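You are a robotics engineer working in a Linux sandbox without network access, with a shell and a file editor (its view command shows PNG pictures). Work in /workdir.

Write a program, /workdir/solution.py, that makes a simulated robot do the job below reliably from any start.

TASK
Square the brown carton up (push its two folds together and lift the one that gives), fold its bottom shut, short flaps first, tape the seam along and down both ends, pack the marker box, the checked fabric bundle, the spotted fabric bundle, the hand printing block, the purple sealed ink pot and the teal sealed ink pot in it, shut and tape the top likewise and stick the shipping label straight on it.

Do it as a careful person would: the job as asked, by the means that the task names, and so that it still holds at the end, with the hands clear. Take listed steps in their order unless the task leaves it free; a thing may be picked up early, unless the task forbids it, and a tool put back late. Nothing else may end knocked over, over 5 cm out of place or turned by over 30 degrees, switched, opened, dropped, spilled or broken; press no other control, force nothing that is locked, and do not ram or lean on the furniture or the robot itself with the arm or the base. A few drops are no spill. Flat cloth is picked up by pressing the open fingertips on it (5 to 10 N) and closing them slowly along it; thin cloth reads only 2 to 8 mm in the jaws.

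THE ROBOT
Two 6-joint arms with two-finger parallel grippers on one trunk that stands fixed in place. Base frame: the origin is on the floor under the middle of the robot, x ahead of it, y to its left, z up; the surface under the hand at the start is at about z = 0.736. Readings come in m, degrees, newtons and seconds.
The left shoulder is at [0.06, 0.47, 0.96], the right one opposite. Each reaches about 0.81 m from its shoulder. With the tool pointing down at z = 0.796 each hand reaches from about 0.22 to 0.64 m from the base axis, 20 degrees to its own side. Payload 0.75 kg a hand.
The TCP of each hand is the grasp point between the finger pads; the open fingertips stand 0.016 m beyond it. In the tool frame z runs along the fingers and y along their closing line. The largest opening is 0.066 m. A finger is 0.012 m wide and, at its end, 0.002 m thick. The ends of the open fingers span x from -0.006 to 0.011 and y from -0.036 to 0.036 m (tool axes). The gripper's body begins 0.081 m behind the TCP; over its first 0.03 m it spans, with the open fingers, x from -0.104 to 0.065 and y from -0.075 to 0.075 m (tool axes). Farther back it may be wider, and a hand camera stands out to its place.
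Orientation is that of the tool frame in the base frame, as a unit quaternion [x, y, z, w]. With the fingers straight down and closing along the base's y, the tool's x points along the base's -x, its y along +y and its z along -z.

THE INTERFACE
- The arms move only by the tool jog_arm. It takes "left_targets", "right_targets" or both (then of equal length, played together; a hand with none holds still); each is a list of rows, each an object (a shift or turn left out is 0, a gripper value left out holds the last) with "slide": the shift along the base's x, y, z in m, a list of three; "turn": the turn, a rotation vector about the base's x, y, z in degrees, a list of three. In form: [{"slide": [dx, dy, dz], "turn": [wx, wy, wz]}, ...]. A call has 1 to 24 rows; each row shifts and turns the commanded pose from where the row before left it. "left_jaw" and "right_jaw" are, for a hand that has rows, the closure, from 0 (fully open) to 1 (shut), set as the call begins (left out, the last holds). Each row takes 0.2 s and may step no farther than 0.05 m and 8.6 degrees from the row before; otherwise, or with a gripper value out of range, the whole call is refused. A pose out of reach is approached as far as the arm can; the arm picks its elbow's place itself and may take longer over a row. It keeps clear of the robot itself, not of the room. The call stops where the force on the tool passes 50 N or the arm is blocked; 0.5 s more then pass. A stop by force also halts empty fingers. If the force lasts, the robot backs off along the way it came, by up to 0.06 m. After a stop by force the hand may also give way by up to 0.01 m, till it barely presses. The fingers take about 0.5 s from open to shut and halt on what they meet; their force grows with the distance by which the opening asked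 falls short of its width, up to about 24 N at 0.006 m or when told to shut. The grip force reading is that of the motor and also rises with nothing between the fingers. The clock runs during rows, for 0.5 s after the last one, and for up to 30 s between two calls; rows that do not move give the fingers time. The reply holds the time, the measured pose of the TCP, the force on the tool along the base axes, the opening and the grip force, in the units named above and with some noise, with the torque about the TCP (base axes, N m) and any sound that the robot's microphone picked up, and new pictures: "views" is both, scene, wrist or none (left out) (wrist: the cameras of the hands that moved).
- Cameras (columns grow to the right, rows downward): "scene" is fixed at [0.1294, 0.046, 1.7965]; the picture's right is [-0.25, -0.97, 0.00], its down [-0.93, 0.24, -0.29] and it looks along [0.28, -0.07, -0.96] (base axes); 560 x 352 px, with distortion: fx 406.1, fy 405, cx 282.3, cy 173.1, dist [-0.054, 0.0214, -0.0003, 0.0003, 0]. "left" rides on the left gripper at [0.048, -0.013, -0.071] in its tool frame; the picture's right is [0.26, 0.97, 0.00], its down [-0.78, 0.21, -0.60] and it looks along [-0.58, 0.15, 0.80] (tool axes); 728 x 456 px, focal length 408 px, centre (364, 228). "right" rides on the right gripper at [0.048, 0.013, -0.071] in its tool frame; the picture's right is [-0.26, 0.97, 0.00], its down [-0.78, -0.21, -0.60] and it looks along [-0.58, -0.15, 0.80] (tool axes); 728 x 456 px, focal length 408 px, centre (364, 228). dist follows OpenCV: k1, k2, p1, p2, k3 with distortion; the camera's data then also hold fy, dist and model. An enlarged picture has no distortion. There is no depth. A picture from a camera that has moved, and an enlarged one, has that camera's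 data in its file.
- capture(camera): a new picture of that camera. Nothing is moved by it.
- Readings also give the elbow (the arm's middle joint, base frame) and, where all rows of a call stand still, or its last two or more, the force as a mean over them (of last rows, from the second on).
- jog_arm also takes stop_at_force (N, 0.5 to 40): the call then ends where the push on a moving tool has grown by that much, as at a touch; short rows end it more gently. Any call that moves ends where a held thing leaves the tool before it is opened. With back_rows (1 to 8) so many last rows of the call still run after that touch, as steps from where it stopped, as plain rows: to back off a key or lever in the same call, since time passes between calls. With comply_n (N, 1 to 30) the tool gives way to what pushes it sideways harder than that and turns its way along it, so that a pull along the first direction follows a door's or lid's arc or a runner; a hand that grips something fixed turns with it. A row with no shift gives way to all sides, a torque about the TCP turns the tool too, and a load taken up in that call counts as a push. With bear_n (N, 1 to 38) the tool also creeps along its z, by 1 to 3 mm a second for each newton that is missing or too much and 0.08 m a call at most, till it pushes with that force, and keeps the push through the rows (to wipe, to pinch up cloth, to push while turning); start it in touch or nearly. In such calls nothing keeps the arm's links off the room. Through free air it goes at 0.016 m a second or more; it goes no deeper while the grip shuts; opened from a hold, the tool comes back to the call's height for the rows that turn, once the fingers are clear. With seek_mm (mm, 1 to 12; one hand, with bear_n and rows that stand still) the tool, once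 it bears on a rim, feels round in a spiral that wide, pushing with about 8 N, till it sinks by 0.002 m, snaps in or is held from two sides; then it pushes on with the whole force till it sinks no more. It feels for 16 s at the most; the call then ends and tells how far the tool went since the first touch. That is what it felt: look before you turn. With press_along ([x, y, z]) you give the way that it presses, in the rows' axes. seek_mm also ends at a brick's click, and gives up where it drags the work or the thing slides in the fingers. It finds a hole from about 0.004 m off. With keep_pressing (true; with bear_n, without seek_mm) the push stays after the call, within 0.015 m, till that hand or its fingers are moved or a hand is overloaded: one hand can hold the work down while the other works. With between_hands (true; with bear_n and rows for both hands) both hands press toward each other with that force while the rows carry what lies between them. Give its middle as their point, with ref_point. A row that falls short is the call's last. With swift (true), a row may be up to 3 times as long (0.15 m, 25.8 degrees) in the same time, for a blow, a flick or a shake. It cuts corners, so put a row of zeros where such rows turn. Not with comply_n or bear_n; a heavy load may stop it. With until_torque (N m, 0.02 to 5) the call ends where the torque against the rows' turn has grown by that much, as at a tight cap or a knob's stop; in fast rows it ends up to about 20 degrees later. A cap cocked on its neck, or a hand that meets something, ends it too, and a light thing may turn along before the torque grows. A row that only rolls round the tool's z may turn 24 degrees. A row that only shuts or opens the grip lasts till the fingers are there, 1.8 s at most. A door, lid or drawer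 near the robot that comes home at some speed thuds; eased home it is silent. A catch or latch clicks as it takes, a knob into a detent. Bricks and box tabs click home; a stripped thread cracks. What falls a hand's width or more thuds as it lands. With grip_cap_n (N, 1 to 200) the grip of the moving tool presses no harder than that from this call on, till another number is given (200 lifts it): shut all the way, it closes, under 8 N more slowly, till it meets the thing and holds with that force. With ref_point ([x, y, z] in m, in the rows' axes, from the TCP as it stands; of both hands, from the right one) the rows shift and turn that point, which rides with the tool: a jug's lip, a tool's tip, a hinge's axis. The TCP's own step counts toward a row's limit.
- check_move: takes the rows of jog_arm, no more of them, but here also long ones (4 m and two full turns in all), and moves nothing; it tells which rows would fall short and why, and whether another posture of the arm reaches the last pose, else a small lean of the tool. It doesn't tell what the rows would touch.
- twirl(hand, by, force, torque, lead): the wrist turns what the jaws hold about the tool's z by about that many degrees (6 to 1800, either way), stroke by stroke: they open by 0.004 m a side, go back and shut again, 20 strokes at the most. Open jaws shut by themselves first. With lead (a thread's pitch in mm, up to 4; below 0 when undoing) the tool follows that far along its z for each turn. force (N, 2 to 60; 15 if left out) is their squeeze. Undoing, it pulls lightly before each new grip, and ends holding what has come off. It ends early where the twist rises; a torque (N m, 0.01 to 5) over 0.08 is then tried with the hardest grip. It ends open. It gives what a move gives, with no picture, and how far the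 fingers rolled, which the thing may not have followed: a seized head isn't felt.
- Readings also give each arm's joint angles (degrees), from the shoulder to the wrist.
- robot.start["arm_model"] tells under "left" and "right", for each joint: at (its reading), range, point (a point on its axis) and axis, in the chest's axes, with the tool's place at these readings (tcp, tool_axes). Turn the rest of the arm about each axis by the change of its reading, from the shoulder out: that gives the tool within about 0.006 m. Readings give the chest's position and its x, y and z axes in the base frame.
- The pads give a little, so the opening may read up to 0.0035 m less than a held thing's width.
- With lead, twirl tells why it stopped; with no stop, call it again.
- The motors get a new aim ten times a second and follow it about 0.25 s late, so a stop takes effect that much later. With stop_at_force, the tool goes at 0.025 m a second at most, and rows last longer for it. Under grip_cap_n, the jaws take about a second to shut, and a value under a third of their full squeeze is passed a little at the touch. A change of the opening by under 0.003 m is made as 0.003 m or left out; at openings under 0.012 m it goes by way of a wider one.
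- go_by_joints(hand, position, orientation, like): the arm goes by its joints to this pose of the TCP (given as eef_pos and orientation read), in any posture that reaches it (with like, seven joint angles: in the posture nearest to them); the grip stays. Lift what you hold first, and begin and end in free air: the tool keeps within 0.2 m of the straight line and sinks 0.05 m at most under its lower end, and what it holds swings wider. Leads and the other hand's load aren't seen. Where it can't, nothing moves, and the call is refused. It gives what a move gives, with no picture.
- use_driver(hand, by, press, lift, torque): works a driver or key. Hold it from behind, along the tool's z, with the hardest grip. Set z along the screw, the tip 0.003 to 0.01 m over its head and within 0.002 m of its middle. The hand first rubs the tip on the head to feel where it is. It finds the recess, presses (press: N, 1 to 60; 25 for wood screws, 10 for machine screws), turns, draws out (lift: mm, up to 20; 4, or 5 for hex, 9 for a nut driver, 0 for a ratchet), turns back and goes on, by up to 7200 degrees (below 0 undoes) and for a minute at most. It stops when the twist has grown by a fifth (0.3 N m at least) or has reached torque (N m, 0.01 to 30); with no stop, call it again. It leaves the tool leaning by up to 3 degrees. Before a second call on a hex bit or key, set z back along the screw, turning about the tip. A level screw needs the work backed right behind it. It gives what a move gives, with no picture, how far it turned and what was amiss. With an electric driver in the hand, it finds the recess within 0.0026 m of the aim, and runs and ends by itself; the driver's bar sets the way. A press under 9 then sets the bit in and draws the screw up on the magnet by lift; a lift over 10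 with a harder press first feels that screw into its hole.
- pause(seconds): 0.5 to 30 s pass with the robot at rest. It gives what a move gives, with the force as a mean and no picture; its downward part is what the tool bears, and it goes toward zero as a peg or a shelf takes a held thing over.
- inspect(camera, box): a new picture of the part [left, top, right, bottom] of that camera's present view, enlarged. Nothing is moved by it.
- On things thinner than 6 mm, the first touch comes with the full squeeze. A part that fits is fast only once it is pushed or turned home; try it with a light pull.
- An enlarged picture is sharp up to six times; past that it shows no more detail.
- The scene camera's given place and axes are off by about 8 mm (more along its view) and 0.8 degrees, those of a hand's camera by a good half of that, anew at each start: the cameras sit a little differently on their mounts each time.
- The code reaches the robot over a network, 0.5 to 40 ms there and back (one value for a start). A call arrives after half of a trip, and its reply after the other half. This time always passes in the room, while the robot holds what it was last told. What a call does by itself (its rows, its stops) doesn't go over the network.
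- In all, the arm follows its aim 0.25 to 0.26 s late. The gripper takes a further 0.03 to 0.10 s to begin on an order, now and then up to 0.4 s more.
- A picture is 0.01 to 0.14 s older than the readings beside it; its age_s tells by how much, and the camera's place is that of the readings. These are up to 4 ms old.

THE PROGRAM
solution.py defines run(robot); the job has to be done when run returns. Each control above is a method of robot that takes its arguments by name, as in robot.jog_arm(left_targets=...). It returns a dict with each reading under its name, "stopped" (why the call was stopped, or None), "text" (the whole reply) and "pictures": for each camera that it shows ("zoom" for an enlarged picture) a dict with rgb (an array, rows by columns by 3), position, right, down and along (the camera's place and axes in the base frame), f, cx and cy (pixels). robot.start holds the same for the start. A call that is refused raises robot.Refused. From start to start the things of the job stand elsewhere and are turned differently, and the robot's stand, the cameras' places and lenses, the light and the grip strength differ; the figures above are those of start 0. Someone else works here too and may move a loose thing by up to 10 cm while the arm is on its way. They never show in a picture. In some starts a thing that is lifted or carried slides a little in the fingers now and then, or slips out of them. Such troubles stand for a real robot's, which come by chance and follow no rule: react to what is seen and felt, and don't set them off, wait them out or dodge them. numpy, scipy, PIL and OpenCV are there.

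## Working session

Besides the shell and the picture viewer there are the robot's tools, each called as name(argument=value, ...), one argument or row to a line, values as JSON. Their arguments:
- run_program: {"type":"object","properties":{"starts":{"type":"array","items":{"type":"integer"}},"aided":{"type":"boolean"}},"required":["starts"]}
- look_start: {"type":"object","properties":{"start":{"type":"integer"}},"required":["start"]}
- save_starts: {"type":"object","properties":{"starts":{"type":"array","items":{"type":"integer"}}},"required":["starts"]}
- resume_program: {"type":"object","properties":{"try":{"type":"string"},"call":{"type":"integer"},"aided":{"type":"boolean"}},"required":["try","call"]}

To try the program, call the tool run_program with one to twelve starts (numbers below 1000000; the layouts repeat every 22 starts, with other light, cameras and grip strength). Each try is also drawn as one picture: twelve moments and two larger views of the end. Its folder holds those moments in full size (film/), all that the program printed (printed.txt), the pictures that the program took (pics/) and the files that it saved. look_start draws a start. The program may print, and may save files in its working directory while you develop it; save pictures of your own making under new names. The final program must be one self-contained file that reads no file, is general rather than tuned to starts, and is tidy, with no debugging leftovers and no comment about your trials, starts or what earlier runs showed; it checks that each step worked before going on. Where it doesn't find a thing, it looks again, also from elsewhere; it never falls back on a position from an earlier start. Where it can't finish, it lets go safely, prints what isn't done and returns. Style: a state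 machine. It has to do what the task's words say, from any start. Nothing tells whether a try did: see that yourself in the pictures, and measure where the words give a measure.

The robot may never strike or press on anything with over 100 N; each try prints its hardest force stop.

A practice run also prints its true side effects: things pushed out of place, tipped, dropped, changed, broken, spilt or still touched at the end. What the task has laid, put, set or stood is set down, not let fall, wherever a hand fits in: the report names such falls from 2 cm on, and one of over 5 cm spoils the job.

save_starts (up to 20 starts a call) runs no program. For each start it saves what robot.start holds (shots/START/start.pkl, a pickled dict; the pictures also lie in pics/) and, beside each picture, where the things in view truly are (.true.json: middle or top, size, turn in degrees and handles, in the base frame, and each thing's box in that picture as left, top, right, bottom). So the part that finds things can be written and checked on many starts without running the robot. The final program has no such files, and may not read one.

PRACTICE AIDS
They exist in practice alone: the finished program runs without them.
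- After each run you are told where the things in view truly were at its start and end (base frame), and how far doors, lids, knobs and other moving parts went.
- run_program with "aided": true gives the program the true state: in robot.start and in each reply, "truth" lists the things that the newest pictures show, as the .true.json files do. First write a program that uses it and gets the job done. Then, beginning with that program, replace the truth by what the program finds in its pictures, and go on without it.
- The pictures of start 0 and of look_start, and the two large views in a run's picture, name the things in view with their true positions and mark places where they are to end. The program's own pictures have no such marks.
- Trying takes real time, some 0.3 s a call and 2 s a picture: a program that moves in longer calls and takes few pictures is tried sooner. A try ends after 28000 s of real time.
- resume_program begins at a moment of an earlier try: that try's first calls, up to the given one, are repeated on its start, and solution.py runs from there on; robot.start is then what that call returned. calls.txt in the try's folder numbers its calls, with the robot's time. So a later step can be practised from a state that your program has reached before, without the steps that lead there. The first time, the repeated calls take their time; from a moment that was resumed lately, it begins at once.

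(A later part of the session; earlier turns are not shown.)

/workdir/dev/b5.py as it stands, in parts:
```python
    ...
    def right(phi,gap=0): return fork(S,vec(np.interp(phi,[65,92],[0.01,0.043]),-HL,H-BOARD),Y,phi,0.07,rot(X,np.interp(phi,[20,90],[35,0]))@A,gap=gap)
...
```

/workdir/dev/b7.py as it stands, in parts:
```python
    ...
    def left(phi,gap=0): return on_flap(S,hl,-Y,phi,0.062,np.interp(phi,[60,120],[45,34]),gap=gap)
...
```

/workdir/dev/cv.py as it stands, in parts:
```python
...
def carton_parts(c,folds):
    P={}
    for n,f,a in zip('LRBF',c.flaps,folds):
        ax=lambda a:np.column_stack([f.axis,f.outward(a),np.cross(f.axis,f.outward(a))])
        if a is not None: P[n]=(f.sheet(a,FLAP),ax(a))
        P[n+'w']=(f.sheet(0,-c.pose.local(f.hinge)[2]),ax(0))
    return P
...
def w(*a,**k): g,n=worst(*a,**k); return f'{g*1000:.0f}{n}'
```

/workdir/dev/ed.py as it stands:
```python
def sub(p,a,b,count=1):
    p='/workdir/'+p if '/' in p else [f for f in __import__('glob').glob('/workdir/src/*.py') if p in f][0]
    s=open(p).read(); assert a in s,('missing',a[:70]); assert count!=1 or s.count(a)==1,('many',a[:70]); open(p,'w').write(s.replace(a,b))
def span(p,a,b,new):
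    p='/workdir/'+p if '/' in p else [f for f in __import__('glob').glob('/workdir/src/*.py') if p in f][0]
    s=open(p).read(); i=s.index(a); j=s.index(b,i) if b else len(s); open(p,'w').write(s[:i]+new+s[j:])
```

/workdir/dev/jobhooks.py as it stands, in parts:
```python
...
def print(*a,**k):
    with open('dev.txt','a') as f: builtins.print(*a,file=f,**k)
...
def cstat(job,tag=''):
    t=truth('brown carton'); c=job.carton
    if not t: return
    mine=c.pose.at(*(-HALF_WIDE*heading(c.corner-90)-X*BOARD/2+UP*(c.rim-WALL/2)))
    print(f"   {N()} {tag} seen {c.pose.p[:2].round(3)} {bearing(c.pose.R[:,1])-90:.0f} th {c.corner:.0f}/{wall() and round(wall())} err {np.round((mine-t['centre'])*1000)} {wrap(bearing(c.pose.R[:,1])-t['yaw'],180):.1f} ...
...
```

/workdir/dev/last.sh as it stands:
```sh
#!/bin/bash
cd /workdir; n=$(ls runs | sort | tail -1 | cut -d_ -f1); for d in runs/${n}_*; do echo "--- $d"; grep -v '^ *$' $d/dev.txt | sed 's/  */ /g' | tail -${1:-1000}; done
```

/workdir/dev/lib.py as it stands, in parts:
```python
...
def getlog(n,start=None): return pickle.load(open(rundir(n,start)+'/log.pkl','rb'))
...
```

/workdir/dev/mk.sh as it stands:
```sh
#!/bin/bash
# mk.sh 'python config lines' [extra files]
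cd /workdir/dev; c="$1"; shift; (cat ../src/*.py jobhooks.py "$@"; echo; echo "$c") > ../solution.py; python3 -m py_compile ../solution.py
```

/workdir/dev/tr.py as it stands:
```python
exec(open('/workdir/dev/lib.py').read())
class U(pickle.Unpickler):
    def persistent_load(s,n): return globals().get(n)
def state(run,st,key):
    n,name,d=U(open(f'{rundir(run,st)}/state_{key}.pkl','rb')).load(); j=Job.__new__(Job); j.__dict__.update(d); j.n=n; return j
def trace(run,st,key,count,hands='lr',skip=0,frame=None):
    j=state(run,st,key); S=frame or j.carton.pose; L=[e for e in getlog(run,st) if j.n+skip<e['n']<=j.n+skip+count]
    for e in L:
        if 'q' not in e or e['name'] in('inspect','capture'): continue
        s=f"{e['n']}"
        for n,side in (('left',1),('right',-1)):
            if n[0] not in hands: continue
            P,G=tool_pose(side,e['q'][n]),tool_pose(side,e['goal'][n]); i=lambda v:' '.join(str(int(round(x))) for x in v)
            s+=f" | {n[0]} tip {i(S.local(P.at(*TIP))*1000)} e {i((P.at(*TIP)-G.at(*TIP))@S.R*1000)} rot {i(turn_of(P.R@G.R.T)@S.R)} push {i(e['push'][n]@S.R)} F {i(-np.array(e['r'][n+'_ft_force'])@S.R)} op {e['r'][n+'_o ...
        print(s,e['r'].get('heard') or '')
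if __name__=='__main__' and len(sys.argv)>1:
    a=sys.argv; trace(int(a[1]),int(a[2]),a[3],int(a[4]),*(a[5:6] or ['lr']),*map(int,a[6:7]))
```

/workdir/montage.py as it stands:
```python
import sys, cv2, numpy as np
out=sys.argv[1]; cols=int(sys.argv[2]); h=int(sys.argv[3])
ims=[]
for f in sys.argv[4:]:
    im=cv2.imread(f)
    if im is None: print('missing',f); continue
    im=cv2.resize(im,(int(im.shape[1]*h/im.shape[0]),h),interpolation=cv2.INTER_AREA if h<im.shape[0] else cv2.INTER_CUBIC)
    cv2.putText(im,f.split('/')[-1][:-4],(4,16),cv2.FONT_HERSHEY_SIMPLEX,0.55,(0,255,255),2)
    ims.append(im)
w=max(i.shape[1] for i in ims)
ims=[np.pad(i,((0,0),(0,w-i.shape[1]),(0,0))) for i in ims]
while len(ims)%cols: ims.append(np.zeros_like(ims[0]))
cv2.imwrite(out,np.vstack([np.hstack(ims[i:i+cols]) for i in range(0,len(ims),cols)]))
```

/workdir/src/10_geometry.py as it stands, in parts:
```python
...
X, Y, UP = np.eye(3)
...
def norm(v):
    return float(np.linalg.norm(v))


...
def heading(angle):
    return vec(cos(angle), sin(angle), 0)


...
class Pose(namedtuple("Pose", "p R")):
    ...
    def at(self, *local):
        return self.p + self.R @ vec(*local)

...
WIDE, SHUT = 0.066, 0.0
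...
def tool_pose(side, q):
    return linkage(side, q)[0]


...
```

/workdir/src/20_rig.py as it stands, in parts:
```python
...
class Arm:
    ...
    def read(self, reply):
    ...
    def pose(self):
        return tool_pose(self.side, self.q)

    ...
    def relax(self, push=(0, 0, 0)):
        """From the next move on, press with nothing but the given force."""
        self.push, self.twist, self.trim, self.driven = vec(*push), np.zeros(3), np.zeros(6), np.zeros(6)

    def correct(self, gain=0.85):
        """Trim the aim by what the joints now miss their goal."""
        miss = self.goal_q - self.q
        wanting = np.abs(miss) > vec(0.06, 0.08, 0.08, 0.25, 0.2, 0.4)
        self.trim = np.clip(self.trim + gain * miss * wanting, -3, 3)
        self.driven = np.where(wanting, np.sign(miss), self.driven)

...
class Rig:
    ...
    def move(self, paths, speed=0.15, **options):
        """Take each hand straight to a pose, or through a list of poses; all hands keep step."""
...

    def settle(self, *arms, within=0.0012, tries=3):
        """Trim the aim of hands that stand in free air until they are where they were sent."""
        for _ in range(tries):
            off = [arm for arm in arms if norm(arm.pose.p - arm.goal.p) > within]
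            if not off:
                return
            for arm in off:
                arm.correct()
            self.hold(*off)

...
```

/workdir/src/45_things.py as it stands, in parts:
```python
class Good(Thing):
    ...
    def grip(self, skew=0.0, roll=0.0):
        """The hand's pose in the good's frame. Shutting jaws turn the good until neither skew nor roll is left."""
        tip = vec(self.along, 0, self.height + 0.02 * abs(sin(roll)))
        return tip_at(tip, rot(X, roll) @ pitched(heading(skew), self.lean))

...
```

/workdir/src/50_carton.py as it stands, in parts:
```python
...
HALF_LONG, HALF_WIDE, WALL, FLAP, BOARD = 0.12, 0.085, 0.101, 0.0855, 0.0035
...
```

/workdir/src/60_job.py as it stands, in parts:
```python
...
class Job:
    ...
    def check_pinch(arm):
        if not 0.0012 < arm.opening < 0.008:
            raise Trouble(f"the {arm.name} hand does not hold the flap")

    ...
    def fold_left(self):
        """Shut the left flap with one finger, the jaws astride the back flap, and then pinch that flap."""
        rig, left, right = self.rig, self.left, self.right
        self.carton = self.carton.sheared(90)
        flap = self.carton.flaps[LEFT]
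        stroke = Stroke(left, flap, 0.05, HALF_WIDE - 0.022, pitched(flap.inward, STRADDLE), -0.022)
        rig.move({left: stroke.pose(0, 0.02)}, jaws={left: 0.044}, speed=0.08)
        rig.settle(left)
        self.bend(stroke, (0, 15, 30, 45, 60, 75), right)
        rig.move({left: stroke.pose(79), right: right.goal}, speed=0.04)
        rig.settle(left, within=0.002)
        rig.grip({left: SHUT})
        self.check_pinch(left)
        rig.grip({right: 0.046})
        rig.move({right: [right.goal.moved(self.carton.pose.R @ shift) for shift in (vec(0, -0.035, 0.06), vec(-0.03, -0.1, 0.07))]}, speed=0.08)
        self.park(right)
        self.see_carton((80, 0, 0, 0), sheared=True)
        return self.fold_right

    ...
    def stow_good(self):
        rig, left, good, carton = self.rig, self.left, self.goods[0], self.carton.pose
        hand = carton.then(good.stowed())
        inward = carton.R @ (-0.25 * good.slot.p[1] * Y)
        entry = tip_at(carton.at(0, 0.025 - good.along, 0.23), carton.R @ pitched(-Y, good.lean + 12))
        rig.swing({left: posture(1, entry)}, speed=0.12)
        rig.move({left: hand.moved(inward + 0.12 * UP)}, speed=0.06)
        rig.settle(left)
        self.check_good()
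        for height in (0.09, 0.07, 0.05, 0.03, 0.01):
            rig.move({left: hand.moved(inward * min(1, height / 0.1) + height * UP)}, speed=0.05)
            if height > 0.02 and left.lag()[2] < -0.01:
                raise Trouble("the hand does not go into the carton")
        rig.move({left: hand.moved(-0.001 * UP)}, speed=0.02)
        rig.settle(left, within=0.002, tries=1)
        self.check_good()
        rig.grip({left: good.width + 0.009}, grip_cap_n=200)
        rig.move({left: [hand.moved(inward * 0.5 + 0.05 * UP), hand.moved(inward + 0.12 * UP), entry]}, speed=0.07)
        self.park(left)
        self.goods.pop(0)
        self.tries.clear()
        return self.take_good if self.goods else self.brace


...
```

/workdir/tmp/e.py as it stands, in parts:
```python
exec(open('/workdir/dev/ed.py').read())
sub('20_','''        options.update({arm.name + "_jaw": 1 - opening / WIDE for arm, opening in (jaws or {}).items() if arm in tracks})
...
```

resume_program(
  try="091_start1",
  call=524,
  aided=true,
)

```text
start 1: the program ran to its end; ended at 632 s after 3 calls; force stops 0; side effects: none; picture: runs/092_start1/film.png
truly, at the start (base frame, m): brown carton middle [0.454, 0.067, 0.736], turned -85.0 degrees; marker box middle [0.611, 0.305, 0.744], turned -89.0 degrees; brown carton inside top [0.41, 0.064, 0.822], turned -85.0 degrees; checked fabric bundle middle [0.352, 0.35, 0.75], turned -80.0 degrees; spotted fabric bundle middle [0.496, 0.361, 0.75], turned -80.0 degrees; hand printing block middle [0.514, 0.263, 0.755], turned -77.0 degrees; sealed ink pot middle [0.335, 0.248, 0.754], turned -65.0 degrees; sealed ink pot middle [0.424, 0.255, 0.754], turned -65.0 degrees; shipping label middle [0.492, -0.471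, 0.809], turned -85.0 degrees; brown carton back bottom flap middle [0.374, -0.11, 0.745], turned to 0.0 degrees (shut 90.0, open 0.0); brown carton back wall middle [0.468, -0.102, 0.745], turned to 178.0 degrees (shut 90.0, open 0.0); brown carton front bottom flap middle [0.361, 0.06, 0.736], turned to 0.0 degrees (shut 90.0, open 0.0); brown carton left bottom flap middle [0.362, 0.095, 0.743], turned to 0.0 degrees (shut 90.0, open 0.0); brown carton left wall middle [0.452, 0.102, 0.743], turned to 2.0 degrees (shut 90.0, open 0.0); brown carton back top flap middle [0.561, -0.095, 0.745], turned to 0.0 degrees (shut 90.0, open 0.0); tissue paper pack middle [0.536, 0.56, 0.749], turned -83.0 degrees
truly, at the end (base frame, m): brown carton middle [0.475, 0.0, 0.786], turned -88.0 degrees; marker box middle [0.427, -0.062, 0.751], turned -87.0 degrees; brown carton inside top [0.388, -0.003, 0.742], turned -88.0 degrees; checked fabric bundle middle [0.424, 0.051, 0.757], turned -180.0 degrees; spotted fabric bundle middle [0.35, 0.051, 0.757], turned -177.0 degrees; hand printing block middle [0.514, 0.263, 0.755], turned -77.0 degrees; sealed ink pot middle [0.335, 0.248, 0.754], turned -65.0 degrees; sealed ink pot middle [0.424, 0.255, 0.754], turned -65.0 degrees; shipping label middle [0.492, -0.471, 0.809], turned -85.0 degrees; label feeder middle [0.518, -0.469, 0.771], turned -85.0 degrees
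truly, parts that move: brown carton back bottom flap turns from 90 (shut) to 0 (open) degrees: 0 at the start, 0 to 90.1 on the way, 90.1 at the end; brown carton back wall turns from 90 (shut) to 0 (open) degrees: 178 at the start, 92.3 to 178 on the way, 92.3 at the end; brown carton front bottom flap turns from 90 (shut) to 0 (open) degrees: 0 at the start, 0 to 90.1 on the way, 90.1 at the end; brown carton left bottom flap turns from 90 (shut) to 0 (open) degrees: 0 at the start, 0 to 89.8 on the way, 89.8 at the end; brown carton left wall turns from 90 (shut) to 0 (open) degrees: 2 at the start, 2 to 87.7 on the way, 87.7 at the end; brown carton back top flap turns from 90 (shut) to 0 (open) degrees: 0 at the start, 0 to 0.9 on the way, 0.9 at the end; brown carton left top flap turns from 90 (shut) to 0 (open) degrees: -0.9 at the start, -0.9 to -0.9 on the way, -0.9 at the end; brown carton front top flap turns from 90 (shut) to 0 (open) degrees: -0.3 at the start, -0.3 to -0.3 on the way, -0.3 at the end
```

```bash
cd /workdir; dev/last.sh 90; cat dev/sheet.sh
```

```text
--- runs/092_start1
== 524 take_good4 t=631 k=0.72
 card 0.74 table 0.036 525 seen [ 0.389 -0.006] 2 th 90/None err [-173. -9. 1.] -0.2 t90 
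hoose_grip
 return grip(*max(itertools.product(range(0, 360, good.period), skews, rolls), key=merit))
 ~~~^^^^^^^^^^^^^^^^^^^^^^^^^^^^^^^^^^^^^^^^^^^^^^^^^^^^^^^^^^^^^^^^^^^^^^^^
 File "solution.py", line 1686, in merit
 return handy + 1500 * min(self.room(pose.points(hand), good), clearance(pose.points(hand), carton) - 0.006, 0.004)
 ~~~~~~~~~^^^^^^^^^^^^^^^^^^^^^^^^^
 File "solution.py", line 1224, in room
 return clearance(points, [piece for thing in (*self.goods, self.gun) if thing is not but for piece in thing.at(thing.pose)])
 ~~~~~~~~^^^^^^^^^^^^
 File "solution.py", line 816, in at
 return [pose.points(piece) for piece in self.pieces]
 ^^^^^^^^^^^
AttributeError: 'NoneType' object has no attribute 'points'
#!/bin/bash
# sheet.sh cols height [run] [glob]
cd /workdir; d=${3:-$(ls -dt runs/* | head -1)}; rm -f tmp/m.png; python3 montage.py tmp/m.png ${1:-3} ${2:-330} $d/${4:-s*}.png 2>/dev/null
```

```bash
cd /workdir; python - <<'E'
exec(open('dev/ed.py').read())
sub('dev/jobhooks.py',"mine=c.pose.at(*(-HALF_WIDE*heading(c.corner-90)-X*BOARD/2+UP*(c.rim-WALL/2)))","mine=min((c.pose.at(*(s*(HALF_WIDE*heading(c.corner-90)+X*BOARD/2)+UP*(c.rim-WALL/2))) for s in (1,-1)),key=lambda p:norm(p-t['centre']))")
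E
dev/mk.sh "SNAPS='all'; RESUME=('091_start1','take_good4')
def patch(j):
    G=goods()[3:]
    for a,b in zip(G,j.goods): a.pose=b.pose
    j.goods=G"
```

```text
(no output)
```

resume_program(
  try="091_start1",
  call=524,
  aided=true,
)

```text
start 1: the program ran to its end; ended at 833 s after 147 calls; force stops 4, the hardest at 64 N; side effects: kit carton front top is still touched; kit carton left top is still touched; picture: runs/093_start1/film.png
truly, at the start (base frame, m): brown carton middle [0.454, 0.067, 0.736], turned -85.0 degrees; marker box middle [0.611, 0.305, 0.744], turned -89.0 degrees; brown carton inside top [0.41, 0.064, 0.822], turned -85.0 degrees; checked fabric bundle middle [0.352, 0.35, 0.75], turned -80.0 degrees; spotted fabric bundle middle [0.496, 0.361, 0.75], turned -80.0 degrees; hand printing block middle [0.514, 0.263, 0.755], turned -77.0 degrees; sealed ink pot middle [0.335, 0.248, 0.754], turned -65.0 degrees; sealed ink pot middle [0.424, 0.255, 0.754], turned -65.0 degrees; shipping label middle [0.492, -0.471, 0.809], turned -85.0 degrees; brown carton back bottom flap middle [0.374, -0.11, 0.745], turned to 0.0 degrees (shut 90.0, open 0.0); brown carton back wall middle [0.468, -0.102, 0.745], turned to 178.0 degrees (shut 90.0, open 0.0); brown carton front bottom flap middle [0.361, 0.06, 0.736], turned to 0.0 degrees (shut 90.0, open 0.0); brown carton left bottom flap middle [0.362, 0.095, 0.743], turned to 0.0 degrees (shut 90.0, open 0.0); brown carton left wall middle [0.452, 0.102, 0.743], turned to 2.0 degrees (shut 90.0, open 0.0); brown carton back top flap middle [0.561, -0.095, 0.745], turned to 0.0 degrees (shut 90.0, open 0.0); tissue paper pack middle [0.536, 0.56, 0.749],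 turned -83.0 degrees
truly, at the end (base frame, m): brown carton middle [0.536, 0.232, 0.837], turned -37.0 degrees; marker box middle [0.514, 0.131, 0.774], turned -37.0 degrees; brown carton inside top [0.48, 0.177, 0.779], turned -37.0 degrees; checked fabric bundle middle [0.416, 0.194, 0.803], turned -129.0 degrees; spotted fabric bundle middle [0.385, 0.165, 0.797], turned -129.0 degrees; hand printing block middle [0.504, 0.079, 0.772], turned -37.0 degrees; sealed ink pot middle [0.443, 0.124, 0.783], turned -17.0 degrees; sealed ink pot middle [0.476, 0.093, 0.795], turned -31.0 degrees; shipping label middle [0.492, -0.471, 0.809], turned -85.0 degrees; brown carton front top flap middle [0.547, 0.215, 0.928], turned to -13.7 degrees (shut 90.0, open 0.0); brown carton left top flap middle [0.413, 0.198, 0.912], turned to 51.0 degrees (shut 90.0, open 0.0); brown carton left wall middle [0.384, 0.238, 0.847], turned to 92.2 degrees (shut 90.0, open 0.0); brown carton front bottom flap middle [0.506, 0.212, 0.781], turned to 89.9 degrees (shut 90.0, open 0.0); brown carton back top flap middle [0.428, 0.077, 0.898], turned to -0.7 degrees (shut 90.0, open 0.0); brown carton right top flap middle [0.554, 0.097, 0.875], turned to 51.6 degrees (shut 90.0, open 0.0); brown carton back wall middle [0.423, 0.103, 0.808], turned to 87.8 degrees (shut 90.0, open 0.0)
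truly, parts that move: brown carton back bottom flap turns from 90 (shut) to 0 (open) degrees: 0 at the start, 0 to 90.1 on the way, 90 at the end; brown carton back wall turns from 90 (shut) to 0 (open) degrees: 178 at the start, 87.7 to 178 on the way, 87.8 at the end; brown carton front bottom flap turns from 90 (shut) to 0 (open) degrees: 0 at the start, 0 to 90.1 on the way, 89.9 at the end; brown carton left bottom flap turns from 90 (shut) to 0 (open) degrees: 0 at the start, 0 to 89.8 on the way, 89.7 at the end; brown carton left wall turns from 90 (shut) to 0 (open) degrees: 2 at the start, 2 to 92.2 on the way, 92.2 at the end; brown carton back top flap turns from 90 (shut) to 0 (open) degrees: 0 at the start, -7.6 to 0.9 on the way, -0.7 at the end; brown carton left top flap turns from 90 (shut) to 0 (open) degrees: -0.9 at the start, -0.9 to 80.4 on the way, 51 at the end; brown carton front top flap turns from 90 (shut) to 0 (open) degrees: -0.3 at the start, -15 to 23.7 on the way, -13.7 at the end
```

```bash
cd /workdir; dev/last.sh 90
```

```text
--- runs/093_start1
== 524 take_good4 t=631 k=0.72
 card 0.74 table 0.036 525 seen [ 0.389 -0.006] 2 th 90/None err [ 0. -3. 1.] -0.2 t90 
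 hand printing block scene err [-0. 0.] 1 hand err [ 0. -1.] 1 share 0.98
== 539 stow_good3 t=648 k=0.72
 in: mark [ 37. -57. 18.] 0 chec [37. 56. 24.] 0 spot [-37. 58. 24.] 0 hand [-36. -74. 30.] 0 
== 555 take_good5 t=673 k=0.72
 card 0.74 table 0.036 556 seen [ 0.389 -0.006] 2 th 90/None err [ 0. -3. 1.] -0.2 t90 
 purple ink pot scene err [-0. -1.] -29 hand err [ 1. -2.] -30 share 0.95
== 569 stow_good4 t=690 k=0.72
 in: mark [ 37. -57. 18.] 0 chec [37. 56. 24.] 0 spot [-37. 58. 24.] 0 hand [-36. -74. 30.] 0 seal [-46. -17. 27.] 5 
== 584 take_good6 t=713 k=0.72
 card 0.71 table 0.035 585 seen [ 0.389 -0.006] 2 th 90/None err [ 0. -3. 1.] -0.2 t90 
 teal ink pot scene err [-1. -1.] -29 hand err [ 1. -2.] -19 share 0.96
== 600 stow_good5 t=731 k=0.72
 in: mark [ 37. -57. 18.] 0 chec [37. 56. 24.] 0 spot [-37. 58. 24.] 0 hand [-36. -74. 30.] 0 seal [-46. -17. 27.] 5 seal [ 33. -42. 49.] 0 
== 615 brace t=754 k=0.72
 card 0.71 table 0.041 616 seen [ 0.389 -0.006] 2 th 90/None err [ 0. -3. 1.] -0.2 t90 
== 622 push_square1 t=764 k=0.72
== 626 fold_left1 t=770 k=0.72
 card 0.76 table 0.024 643 seen [ 0.388 -0.006] 3 th 93/88 err [-1. 1. -0.] -0.5 t90 lt76
 lt76
== 644 fold_right1 t=792 k=0.78
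654 STOPPED stopped in row 14 (left hand): the arm was blocked; the commanded pose is now the measured one
fold_right: stopped in row 14 (left hand): the arm was blocked; the commanded pose is now the measured one
 rt89 ft24 lt78
== 655 leave_good1 t=811 k=0.74
657 STOPPED stopped in row 4 (left hand): the force on the tool passed its limit at 50 N (the readings are from 
leave_good: stopped in row 4 (left hand): the force on the tool passed its limit at 50 N (the readings are from after the stop); the commanded pose is now the measured one
 ft-10 lt62
== 658 leave_good2 t=815 k=0.74
662 STOPPED stopped in row 11 (left hand): the force on the tool passed its limit at 52 N (the readings are from
leave_good: stopped in row 11 (left hand): the force on the tool passed its limit at 52 N (the readings are from after the stop); the commanded pose is now the measured one
 ft-11 lt60 rt52
== 663 leave_good3 t=822 k=0.74
666 STOPPED stopped in row 11 (left hand): the force on the tool passed its limit at 64 N (the readings are from
leave_good: stopped in row 11 (left hand): the force on the tool passed its limit at 64 N (the readings are from after the stop); the commanded pose is now the measured one
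 ft-15 lt52 rt52
== 667 leave_good4 t=827 k=0.74
670 STOPPED stopped in row 12 (left hand): the force on the tool passed its limit at 62 N (the readings are from
leave_good: stopped in row 12 (left hand): the force on the tool passed its limit at 62 N (the readings are from after the stop); the commanded pose is now the measured one
 ft-14 lt51 rt52
end 671
```

```bash
cd /workdir; python dev/tr.py 093 1 fold_left1 30 l 8; python - <<'E'
exec(open('/workdir/dev/cv.py').read())
for run,key,n0 in ((93,'fold_right1',0),(78,'fold_right',0)):
    j=state(run,1,key); L=[e for e in getlog(run,1) if j.n+7<e['n']<=j.n+12 and 'q' in e]
    for e in L:
        print(e['n'],e['q']['left'].round(),e['goal']['left'].round(),np.round(e['r']['left_ft_force']) if 'left_ft_force' in e['r'] else '',e['r'].get('left_ft_torque'), w(tool_pose(1,e['q']['left']),0.003,carton_parts(j.carton,(88,88,None,0))))
E
python dev/tr.py 078 1 fold_right 12 l 7;  sed -n '/def bend/,/def brace/p' src/60_job.py; python montage.py tmp/m.png 3 330 runs/093_start1/s6{15,44,55}*.png
```

```text
635 | l tip 92 79 113 e 7 7 -5 rot 1 0 0 push 0 -2 -6 F 7 -8 -8 op 44.0 
636 | l tip 86 75 114 e 1 2 -4 rot 0 0 0 push 0 -2 -6 F -14 4 4 op 43.7 
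637 | l tip 76 65 116 e -9 -7 -2 rot 0 0 -1 push 0 -2 -6 F -4 2 6 op 44.0 
638 | l tip 83 70 118 e -2 -2 0 rot 0 0 0 push 0 -2 -6 F 0 1 6 op 44.0 
639 | l tip 85 71 119 e 0 -1 1 rot 0 0 0 push 0 -2 -6 F -3 3 1 op 2.5 
640 | l tip 85 71 119 e 0 -1 1 rot 0 0 0 push 0 -2 -6 F -2 1 1 op 2.5 
641 | l tip 85 71 119 e 0 -1 1 rot 0 0 0 push 0 -2 -6 F -1 3 1 op 2.5 
642 | l tip 85 71 119 e 0 -1 1 rot 0 0 0 push 0 -2 -6 F -3 2 1 op 2.5 
645 | l tip 85 71 119 e 0 -1 1 rot 0 0 0 push 0 -2 -6 F -3 2 1 op 2.5 
646 | l tip 85 71 119 e 0 -1 1 rot 0 0 0 push 0 -2 -6 F -2 2 1 op 2.5 
647 | l tip 86 70 122 e 1 -2 4 rot 0 1 0 push 0 -3 0 F -2 0 10 op 2.5 
648 | l tip 88 71 123 e 3 -1 5 rot -1 0 0 push 0 -3 0 F -6 1 10 op 2.5 
649 | l tip 88 71 123 e 3 -1 5 rot -1 0 0 push 0 -3 0 F -4 1 10 op 2.5 
650 | l tip 88 71 123 e 3 -1 5 rot -1 0 0 push 0 -2 0 F -8 3 9 op 2.5 
651 | l tip 87 71 124 e 2 -1 6 rot -1 0 0 push 0 -1 0 F -10 4 12 op 2.5 
652 | l tip 87 71 124 e 2 -1 6 rot -1 0 0 push 0 0 0 F 2 -1 10 op 2.5 
653 | l tip 81 72 120 e 1 -1 2 rot 0 1 1 push 0 0 -6 F -13 9 -1 op 3.5 
654 | l tip 83 78 120 e 8 6 5 rot -5 10 6 push 0 0 -6 F 0 -2 -4 op 11.8 
656 | l tip 88 56 254 e -9 -10 -34 rot 7 -4 -3 push 0 0 0 F -7 6 28 op 3.7 
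657 | l tip 134 86 259 e -46 -89 -104 rot 14 -9 -22 push 0 0 0 F 0 2 -2 op 2.5 
659 | l tip 183 169 343 e -1 -2 -2 rot 1 0 0 push 0 0 0 F -2 1 11 op 2.5 
660 | l tip 155 195 263 e 0 0 -1 rot 1 0 0 push 0 0 0 F -6 3 7 op 2.5 
661 | l tip 134 208 325 e -2 -1 -12 rot 2 0 -1 push 0 0 0 F -2 2 11 op 2.5 
662 | l tip 118 261 188 e 72 3 120 rot -10 -13 10 push 0 0 0 F 6 -5 -2 op 3.7 
664 | l tip 140 252 250 e 1 0 1 rot 1 -2 -2 push 0 0 0 F -2 2 10 op 2.5 
652 [  29.   37.   90. -105.  -47.   68.] [  29.   37.   91. -105.  -47.   68.] [ -2.   1. -10.] [0.13, -0.09, 0.12] 19f-L
653 [ 33.  32. 102. -85. -34.  35.] [ 32.  32. 102. -85. -35.  33.] [13. -8.  1.] [-0.27, 1.06, -0.37] 12f-L
654 [ 36.  31. 113. -41. -35. -14.] [ 37.  32. 113. -40. -36. -28.] [-0.  2.  4.] [0.88, 2.23, -0.8] 8f-L
655 [ 36.  31. 113. -41. -35. -14.] [ 36.  31. 113. -41. -35. -14.]  None 8f-L
656 [ 37.  19. 110. -43. -33. -21.] [ 36.  16. 110. -41. -35. -14.] [  8.  -6. -28.] [1.03, -0.03, -0.85] 79railF
144 [  35.   39.   69. -120.  -53.   93.] [  35.   40.   69. -120.  -53.   93.] [12. -7. -7.] [0.19, 0.26, -0.32] 17f-L
145 [  38.   33.   83. -112.  -37.   68.] [  38.   33.   83. -111.  -36.   66.] [11. -4.  0.] [0.1, 1.12, -0.55] 4f-L
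146 [ 42.  29.  98. -66. -23.  -0.] [ 42.  29.  97. -65. -24.   1.] [11. -6.  1.] [0.93, 1.27, -0.86] -3f-L
147 [ 42.  29.  98. -65. -23.  -1.] [ 42.  29.  97. -65. -24.   1.] [ 8. -3.  2.] [0.62, 0.86, -0.59] -3f-L
148 [ 42.  29.  98. -65. -23.  -1.] [ 42.  29.  97. -65. -24.   1.]  None -3f-L
144 | l tip 92 74 203 e 3 1 3 rot 0 0 1 push 0 0 0 F -12 6 7 op 2.7 
145 | l tip 89 82 193 e 5 9 -7 rot 1 1 1 push 0 0 -6 F -11 3 0 op 3.0 
146 | l tip 82 82 191 e 4 10 -8 rot 2 -1 0 push 0 0 -6 F -11 5 -1 op 3.0 
147 | l tip 82 82 191 e 4 10 -7 rot 2 -1 0 push 0 0 -6 F -8 2 -2 op 2.7 
150 | l tip 82 82 191 e 4 10 -7 rot 2 -1 0 push 0 0 -6 F -8 3 -2 op 2.7 
151 | l tip 82 82 191 e 4 10 -7 rot 2 -1 0 push 0 0 -6 F -7 3 0 op 2.7 
152 | l tip 82 82 191 e 4 10 -7 rot 2 -1 0 push 0 0 -6 F -8 2 -1 op 2.7 
153 | l tip 64 107 200 e 39 -18 1 rot 1 1 -33 push 0 0 0 F -11 8 5 op 2.7 
154 | l tip 26 131 199 e 1 6 0 rot 0 0 1 push 0 0 0 F 3 -9 -4 op 2.5 
155 | l tip 27 130 196 e 2 6 -2 rot -1 1 1 push 0 0 -6 F 1 -3 -5 op 2.5 
    def bend(self, stroke, folds, brace=None):
        """Fold a flap with the force that its crease takes, while the other hand braces the carton against it."""
        arm = stroke.arm
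        for fold in folds:
            outward, force = stroke.flap.outward(fold), stroke.force(fold) * self.crease_strength
            arm.push_point, arm.push = TIP + stroke.aside * Y, -force * outward
            goals, ways = {arm: stroke.pose(fold)}, {arm: -outward}
            if brace:
                brace.push_point, brace.push = brace.goal.local(stroke.point(fold)), force * level(outward)
                goals[brace], ways[brace] = brace.goal, level(outward)
            self.rig.move(goals, speed=0.04)
            lack = sum(hand.lag() @ way for hand, way in ways.items()) / sum((hand.give(way) for hand, way in ways.items()), 0.001)
            self.crease_strength = np.clip(self.crease_strength + 0.6 * lack / stroke.force(max(fold, 20)), 0.7, 1.7)
        if brace:
            brace.relax()

    def brace(self):
```

View /workdir/tmp/m.png

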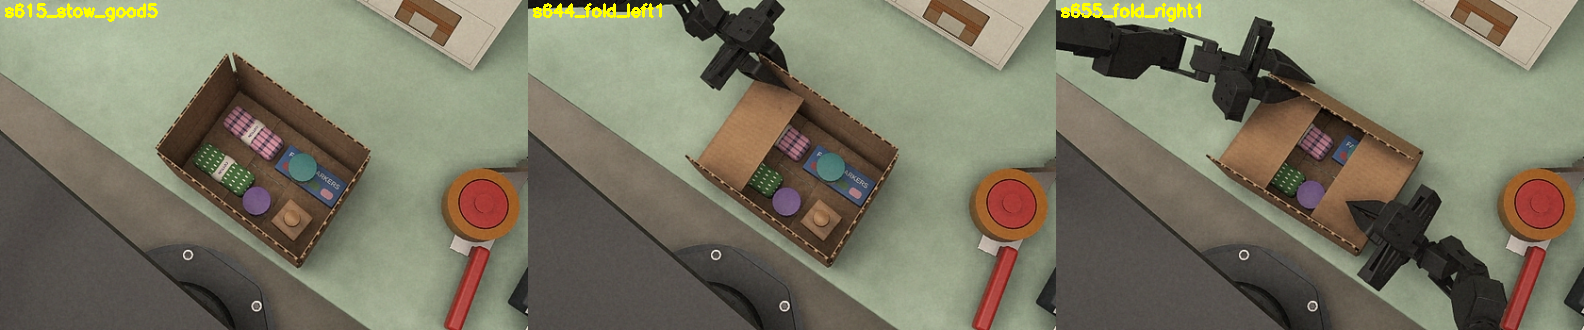

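```bash
cd /workdir; python - <<'E'
exec(open('dev/ed.py').read())
sub('60_','''        rig.move({left: stroke.pose(79), right: right.goal}, speed=0.04)
        rig.settle(left, within=0.002)
        rig.grip({left: SHUT})
        self.check_pinch(left)
        rig.grip({right: 0.046})
''','''        left.push = left.push * 0.6
        rig.move({left: stroke.pose(87), right: right.goal}, speed=0.04)
        rig.settle(left, within=0.002, gain=0.5)
        rig.grip({left: SHUT})
        self.check_pinch(left)
        left.relax()
        rig.grip({left: SHUT, right: 0.046})
''')
sub('20_','within=0.0012, tries=3):','within=0.0012, tries=3, gain=0.85):')
sub('20_','arm.correct()','arm.correct(gain)')
sub('20_','def correct(self, gain=0.85):','def correct(self, gain):')
sub('60_','''        self.tries.clear()
''','''        self.tries.clear()
        self.remedy = None
''')
E
python dev/tr.py 093 1 fold_left1 9 lr
dev/mk.sh "SNAPS='all'; RESUME=('093_start1','fold_left1')
def patch(j): j.remedy=None"
```

```text
627 | l tip 83 146 152 e -2 -1 1 rot 0 0 0 push 0 0 0 F 10 -3 -1 op 44.0 | r tip 90 -39 149 e 4 1 -1 rot 0 0 0 push 0 0 0 F 9 7 -2 op 2.5 
628 | l tip 85 147 151 e 0 0 0 rot 0 0 0 push 0 0 0 F 9 -4 -2 op 44.0 | r tip 90 -39 149 e 4 1 -1 rot 0 0 0 push 0 0 0 F 9 7 -3 op 2.5 
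629 | l tip 88 129 150 e 3 3 -1 rot 0 0 0 push 0 0 0 F 10 -7 -2 op 44.0 | r tip 90 -39 149 e 4 1 -1 rot 0 0 0 push 0 0 0 F 10 8 -3 op 2.5 
630 | l tip 90 117 150 e 5 5 -1 rot 0 0 1 push 0 -3 -1 F 9 -10 -4 op 44.0 | r tip 91 -39 149 e 4 1 -1 rot 0 0 0 push 0 3 0 F 16 15 -1 op 2.5 
631 | l tip 91 104 144 e 6 6 -2 rot 0 0 1 push 0 -4 -2 F 9 -12 -4 op 43.7 | r tip 91 -39 149 e 4 1 -1 rot 0 0 0 push 0 4 0 F 17 17 1 op 2.5 
632 | l tip 91 94 137 e 6 6 -3 rot 0 0 1 push 0 -4 -4 F 8 -12 -6 op 43.7 | r tip 91 -39 149 e 4 1 -1 rot 0 0 0 push 0 4 0 F 16 16 2 op 2.5 
633 | l tip 91 86 128 e 6 6 -4 rot 0 0 1 push 0 -3 -5 F 8 -9 -7 op 43.7 | r tip 91 -39 149 e 4 1 -1 rot 0 0 0 push 0 3 0 F 15 14 0 op 2.5 
634 | l tip 92 80 116 e 7 7 -5 rot 1 0 1 push 0 -2 -6 F 8 -8 -8 op 43.7 | r tip 91 -39 149 e 4 1 -1 rot 0 0 0 push 0 2 0 F -1 2 -2 op 2.5 
635 | l tip 92 79 113 e 7 7 -5 rot 1 0 0 push 0 -2 -6 F 7 -8 -8 op 44.0 | r tip 90 -39 149 e 3 1 -1 rot 0 0 0 push 0 0 0 F -19 -13 1 op 2.5 
```

resume_program(
  try="093_start1",
  call=626,
  aided=true,
)

```text
start 1: the program ran to its end; ended at 992 s after 153 calls; force stops 0; side effects: none; picture: runs/094_start1/film.png
truly, at the start (base frame, m): brown carton middle [0.454, 0.067, 0.736], turned -85.0 degrees; marker box middle [0.611, 0.305, 0.744], turned -89.0 degrees; brown carton inside top [0.41, 0.064, 0.822], turned -85.0 degrees; checked fabric bundle middle [0.352, 0.35, 0.75], turned -80.0 degrees; spotted fabric bundle middle [0.496, 0.361, 0.75], turned -80.0 degrees; hand printing block middle [0.514, 0.263, 0.755], turned -77.0 degrees; sealed ink pot middle [0.335, 0.248, 0.754], turned -65.0 degrees; sealed ink pot middle [0.424, 0.255, 0.754], turned -65.0 degrees; shipping label middle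 [0.492, -0.471, 0.809], turned -85.0 degrees; brown carton back bottom flap middle [0.374, -0.11, 0.745], turned to 0.0 degrees (shut 90.0, open 0.0); brown carton back wall middle [0.468, -0.102, 0.745], turned to 178.0 degrees (shut 90.0, open 0.0); brown carton front bottom flap middle [0.361, 0.06, 0.736], turned to 0.0 degrees (shut 90.0, open 0.0); brown carton left bottom flap middle [0.362, 0.095, 0.743], turned to 0.0 degrees (shut 90.0, open 0.0); brown carton left wall middle [0.452, 0.102, 0.743], turned to 2.0 degrees (shut 90.0, open 0.0); brown carton back top flap middle [0.561, -0.095, 0.745], turned to 0.0 degrees (shut 90.0, open 0.0); tissue paper pack middle [0.536, 0.56, 0.749], turned -83.0 degrees
truly, at the end (base frame, m): brown carton middle [0.464, 0.03, 0.786], turned -39.0 degrees; shipping label middle [0.492, -0.471, 0.809], turned -85.0 degrees; label feeder middle [0.518, -0.469, 0.771], turned -85.0 degrees
truly, parts that move: brown carton back bottom flap turns from 90 (shut) to 0 (open) degrees: 0 at the start, 0 to 90.1 on the way, 90 at the end; brown carton back wall turns from 90 (shut) to 0 (open) degrees: 178 at the start, 90.4 to 178 on the way, 90.4 at the end; brown carton front bottom flap turns from 90 (shut) to 0 (open) degrees: 0 at the start, 0 to 90.1 on the way, 90 at the end; brown carton left bottom flap turns from 90 (shut) to 0 (open) degrees: 0 at the start, 0 to 89.8 on the way, 89.7 at the end; brown carton left wall turns from 90 (shut) to 0 (open) degrees: 2 at the start, 2 to 89.6 on the way, 89.6 at the end; brown carton back top flap turns from 90 (shut) to 0 (open) degrees: 0 at the start, -1 to 90.3 on the way, 90.2 at the end; brown carton left top flap turns from 90 (shut) to 0 (open) degrees: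 -0.9 at the start, -0.9 to 92.7 on the way, 90 at the end; brown carton front top flap turns from 90 (shut) to 0 (open) degrees: -0.3 at the start, -1.6 to 90.3 on the way, 90.3 at the end
```

```bash
cd /workdir; dev/last.sh 90; python dev/tr.py 094 1 fold_left1 30 l 7
```

```text
--- runs/094_start1
== 626 fold_left1 t=770 k=0.72
 card 0.76 table 0.022 640 seen [ 0.39 -0.005] 2 th 94/88 err [-1. 1. 1.] -0.8 t90 lt84
 lt84
== 641 fold_right1 t=790 k=0.79
 lt87 ft42 rt86
== 653 carry_over1 t=812 k=1.04
 card 0.83 table 0.019 654 seen [ 0.389 -0.004] 4 th 90/90 err [-0. -0. 1.] -0.3 t90 lt87 ft42 rt86
 card 0.74 table 0.014 663 seen [ 0.407 -0.036] 50 th 90/90 err [-2. 0. 1.] -0.6 t90 lt87 ft43 rt86
 lt87 ft43 rt86
== 664 fold_front1 t=828 k=1.04
 ft44
== 673 fold_back1 t=840 k=0.81
 card 0.77 table 0.015 677 seen [ 0.408 -0.039] 51 th 90/90 err [-1. -1. 1.] -0.2 t90 ft22
 card 0.79 table 0.009 689 seen [ 0.408 -0.037] 51 th 90/90 err [-2. 1. 1.] 0.2 t90 
== 690 take_gun1 t=867 k=0.70
== 704 tape_near_end1 t=885 k=0.70
slip [-2.5238 0.0013 -0.0005]
 gun err [-1. 0. -2.] 82
5 0 7 
== 721 tape_seam1 t=907 k=0.70
5 0 0 0 0 5 7 
0 5 5 5 5 
== 752 tape_far_end1 t=946 k=0.70
5 0 0 
== 765 put_gun_back1 t=965 k=0.70
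 card 0.97 table 0.012 778 seen [ 0.409 -0.038] 51 th 90/None err [-0. -1. 1.] -0.2 t90 
end 779
634 | l tip 91 80 116 e 6 6 -5 rot 1 0 1 push 0 -2 -6 F 6 -8 -7 op 44.0 
635 | l tip 86 70 112 e 1 0 0 rot 0 0 0 push 0 -1 -3 F 7 -6 -9 op 44.0 
636 | l tip 88 70 112 e 3 0 0 rot 0 0 0 push 0 -1 -3 F 11 -8 -8 op 2.5 
637 | l tip 88 71 112 e 3 0 0 rot 0 0 0 push 0 0 0 F -14 9 4 op 2.2 
638 | l tip 88 71 112 e 3 0 0 rot 0 0 0 push 0 0 0 F -13 8 4 op 2.2 
639 | l tip 88 71 112 e 3 0 0 rot 0 0 0 push 0 0 0 F -13 6 4 op 2.5 
642 | l tip 88 71 112 e 3 0 0 rot 0 0 0 push 0 0 0 F -12 8 4 op 2.5 
643 | l tip 88 71 112 e 3 0 0 rot 0 0 0 push 0 0 0 F -12 6 4 op 2.5 
644 | l tip 88 71 112 e 3 0 0 rot 0 1 1 push 0 -3 0 F -10 4 4 op 2.5 
645 | l tip 88 70 112 e 3 0 0 rot 0 1 1 push 0 -3 0 F -5 1 3 op 2.5 
646 | l tip 88 70 112 e 3 0 0 rot 0 1 1 push 0 -3 0 F -5 1 3 op 2.5 
647 | l tip 88 70 112 e 3 0 0 rot 0 1 1 push 0 -2 0 F -7 3 3 op 2.5 
648 | l tip 88 70 112 e 3 0 0 rot 0 1 1 push 0 -1 0 F -8 6 6 op 2.5 
649 | l tip 88 70 112 e 3 0 0 rot 0 0 1 push 0 0 0 F -10 6 4 op 2.5 
650 | l tip 84 71 112 e 1 0 1 rot 0 0 0 push 0 0 -6 F -12 7 -1 op 3.5 
651 | l tip 81 71 110 e 1 0 1 rot 1 -1 -1 push 0 0 -6 F 1 -1 -14 op 4.3 
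652 | l tip 80 71 109 e 0 0 0 rot 1 -1 -1 push 0 0 -6 F 0 -2 -13 op 3.2 
655 | l tip 80 71 109 e 0 0 0 rot 1 -1 -1 push 0 0 -6 F 1 -2 -13 op 3.0 
656 | l tip 80 71 109 e 0 0 0 rot 1 -1 -1 push 0 0 -6 F 0 -2 -14 op 3.0 
657 | l tip 80 71 109 e 0 0 0 rot 1 -1 -1 push 0 0 -6 F 1 -2 -13 op 3.0 
658 | l tip 52 79 112 e 28 9 3 rot 0 1 -24 push 0 0 0 F -6 9 8 op 2.7 
659 | l tip 24 74 110 e 0 4 1 rot -1 1 1 push 0 0 0 F 4 -9 -6 op 2.5 
660 | l tip 25 74 109 e 0 4 0 rot -1 0 1 push 0 0 -6 F 1 -5 -7 op 2.5 
661 | l tip 25 74 109 e 0 4 0 rot -1 0 1 push 0 0 -6 F 0 -1 -8 op 2.5 
662 | l tip 25 74 109 e 0 4 0 rot -1 0 1 push 0 0 -6 F 2 -2 -7 op 2.5 
```

```bash
cd /workdir; python montage.py tmp/m.png 2 420 runs/094_start1/s7{21,52,65,79}*.png; python dev/tr.py 094 1 tape_near_end1 62 r 3 | cut -c1-120
```

```text
708 | r tip 51 -209 285 e -2 -5 -14 rot 0 2 -1 push 0 0 0 F 17 -8 8 op 21.7 
711 | r tip 23 -195 213 e -3 -3 -12 rot 0 1 0 push 0 0 0 F -1 0 -2 op 21.7 
712 | r tip 25 -191 216 e -1 1 -8 rot 0 1 0 push 0 0 0 F -4 1 11 op 21.7 
713 | r tip 25 -191 222 e 0 2 -2 rot 0 0 0 push 0 0 0 F -3 1 12 op 21.7 
714 | r tip 26 -193 225 e 0 -1 1 rot 0 0 0 push 0 0 0 F -4 2 10 op 21.7 
715 | r tip 27 -187 226 e 2 -2 1 rot 1 0 -1 push 0 5 0 F -13 12 8 op 22.0 rip
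716 | r tip 25 -184 244 e -1 0 0 rot 1 0 0 push 0 5 0 F -2 6 13 op 22.0 
717 | r tip 27 -180 245 e 1 4 1 rot 2 0 0 push 0 7 0 F -10 11 8 op 22.5 
718 | r tip 27 -179 262 e 2 5 0 rot 2 0 0 push 0 5 0 F -3 5 12 op 22.5 
719 | r tip 28 -179 264 e 2 6 2 rot 2 0 0 push 0 7 0 F -1 6 12 op 22.7 rip
720 | r tip 26 -161 294 e 0 -4 2 rot 0 0 -1 push 0 0 0 F -18 8 3 op 22.0 
722 | r tip 22 -172 283 e -4 -10 -1 rot -2 0 1 push 0 0 -5 F 7 -3 2 op 22.0 rip
723 | r tip 20 -166 284 e -6 -23 0 rot -4 0 1 push 0 0 -5 F -16 11 2 op 22.0 
724 | r tip 19 -166 284 e -6 -23 0 rot -4 0 0 push 0 0 -7 F -8 7 3 op 22.0 
725 | r tip 18 -158 286 e -7 -35 2 rot -6 0 1 push 0 0 -5 F -15 14 0 op 22.0 
726 | r tip 18 -158 286 e -8 -34 1 rot -6 0 1 push 0 0 -7 F -4 9 1 op 22.0 
727 | r tip 20 -139 289 e -6 -35 5 rot -7 -1 1 push 0 0 -5 F -15 13 -1 op 23.8 
728 | r tip 19 -138 289 e -7 -34 5 rot -7 -1 1 push 0 0 -7 F -9 10 -1 op 23.8 
729 | r tip 20 -124 291 e -6 -40 7 rot -8 -1 1 push 0 0 -5 F -13 13 -2 op 24.8 
730 | r tip 21 -118 292 e -5 -34 8 rot -7 -1 1 push 0 0 -7 F -13 11 -5 op 25.0 
731 | r tip 25 -63 290 e -1 1 6 rot 0 0 0 push 0 0 -5 F -9 1 -2 op 21.7 rip, snap, rip
732 | r tip 26 -52 290 e 0 -7 6 rot -1 -1 0 push 0 0 -5 F -14 4 -3 op 21.7 
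733 | r tip 26 -52 290 e 0 -7 6 rot 0 -1 -1 push 0 0 -7 F -5 2 -2 op 21.7 rip
734 | r tip 26 -52 290 e 0 -7 6 rot 0 -1 -1 push 0 0 -7 F -3 2 -1 op 21.7 
735 | r tip 26 -52 290 e 0 -7 6 rot 0 -1 -1 push 0 0 -7 F -4 1 0 op 21.7 
736 | r tip 26 -52 290 e 0 -7 6 rot 0 -1 -1 push 0 0 -7 F -3 1 -2 op 21.7 
737 | r tip 26 -52 290 e 0 -7 6 rot 0 -1 -1 push 0 0 -7 F -3 1 -2 op 21.7 
738 | r tip 26 -52 290 e 0 -7 6 rot 0 -1 -1 push 0 0 -7 F -4 2 -1 op 21.7 
739 | r tip 25 -49 313 e -1 -4 0 rot 0 0 0 push 0 0 0 F -4 0 11 op 21.7 
740 | r tip -12 -21 323 e 0 -3 2 rot 0 0 -1 push 0 0 0 F -16 3 5 op 21.7 
741 | r tip -35 -10 320 e 1 -1 2 rot 0 0 0 push 0 0 0 F -14 -1 5 op 21.7 
742 | r tip -20 -6 327 e -46 -25 6 rot 7 -16 0 push 0 0 0 F 11 1 2 op 21.7 
743 | r tip 24 17 327 e -2 -2 6 rot 1 -1 -1 push 0 0 0 F 14 3 7 op 21.7 
744 | r tip 27 19 321 e 1 0 0 rot 1 0 0 push 0 0 0 F 14 2 7 op 21.7 
745 | r tip 28 29 297 e 2 1 0 rot 1 0 0 push 0 0 0 F -1 0 -2 op 21.7 
746 | r tip 28 34 297 e 2 -4 4 rot -1 0 0 push 0 0 -5 F 2 1 -8 op 22.0 
747 | r tip 28 35 297 e 2 -4 4 rot -1 0 0 push 0 0 -7 F 3 1 -8 op 22.0 
748 | r tip 29 53 297 e 3 -5 4 rot -1 0 0 push 0 0 -5 F 9 4 -3 op 22.0 rip
749 | r tip 29 72 297 e 4 -7 4 rot -1 0 0 push 0 0 -5 F 10 4 -2 op 22.0 rip
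750 | r tip 30 92 297 e 4 -7 4 rot -1 0 0 push 0 0 -5 F 11 5 -2 op 22.0 rip
751 | r tip 29 113 297 e 3 -5 4 rot -1 0 0 push 0 0 -5 F 10 5 -2 op 22.0 rip
753 | r tip 26 256 237 e 0 2 -2 rot 2 0 0 push 0 0 0 F 15 14 4 op 22.0 
754 | r tip 26 256 237 e 0 2 -2 rot 0 0 0 push 0 0 0 F -17 -16 6 op 22.0 rip
755 | r tip 26 256 237 e 0 2 -2 rot 0 0 0 push 0 0 0 F -20 -18 8 op 22.0 
756 | r tip 25 256 237 e -1 2 -2 rot 0 0 0 push 0 0 0 F -12 -11 7 op 22.0 
757 | r tip 25 260 233 e -1 4 11 rot -2 0 1 push 0 -5 0 F 14 6 -1 op 22.0 rip
758 | r tip 27 267 224 e 1 10 22 rot -5 0 4 push 0 -5 0 F -3 -10 -9 op 22.0 
759 | r tip 27 268 223 e 1 12 20 rot -6 1 4 push 0 -7 0 F 2 -8 -8 op 21.7 
760 | r tip 25 277 210 e -1 20 28 rot -8 1 6 push 0 -5 0 F -4 -13 -12 op 22.5 
761 | r tip 24 279 208 e -2 22 25 rot -8 1 6 push 0 -7 0 F 4 -7 -11 op 22.5 
762 | r tip 30 218 234 e 4 -2 19 rot -1 -1 1 push 0 -2 0 F -5 -6 -1 op 22.2 snap
763 | r tip 26 188 303 e 1 -4 -3 rot -1 1 0 push 0 0 0 F -3 -1 12 op 21.7 rip, snap
764 | r tip 28 82 379 e 2 -6 -2 rot -2 0 0 push 0 0 0 F -5 -2 8 op 21.7 
766 | r tip 28 83 379 e 2 -6 -2 rot -1 0 0 push 0 0 0 F -7 -2 7 op 21.7 
767 | r tip -11 -192 448 e 109 99 65 rot 61 -51 -12 push 0 0 0 F -17 2 3 op 21.7 
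768 | r tip -120 -292 376 e 0 -1 -7 rot -2 3 0 push 0 0 0 F -13 7 6 op 21.7 
769 | r tip -177 -256 56 e 1 -1 1 rot -1 2 2 push 0 0 0 F 0 1 -2 op 21.7 
```

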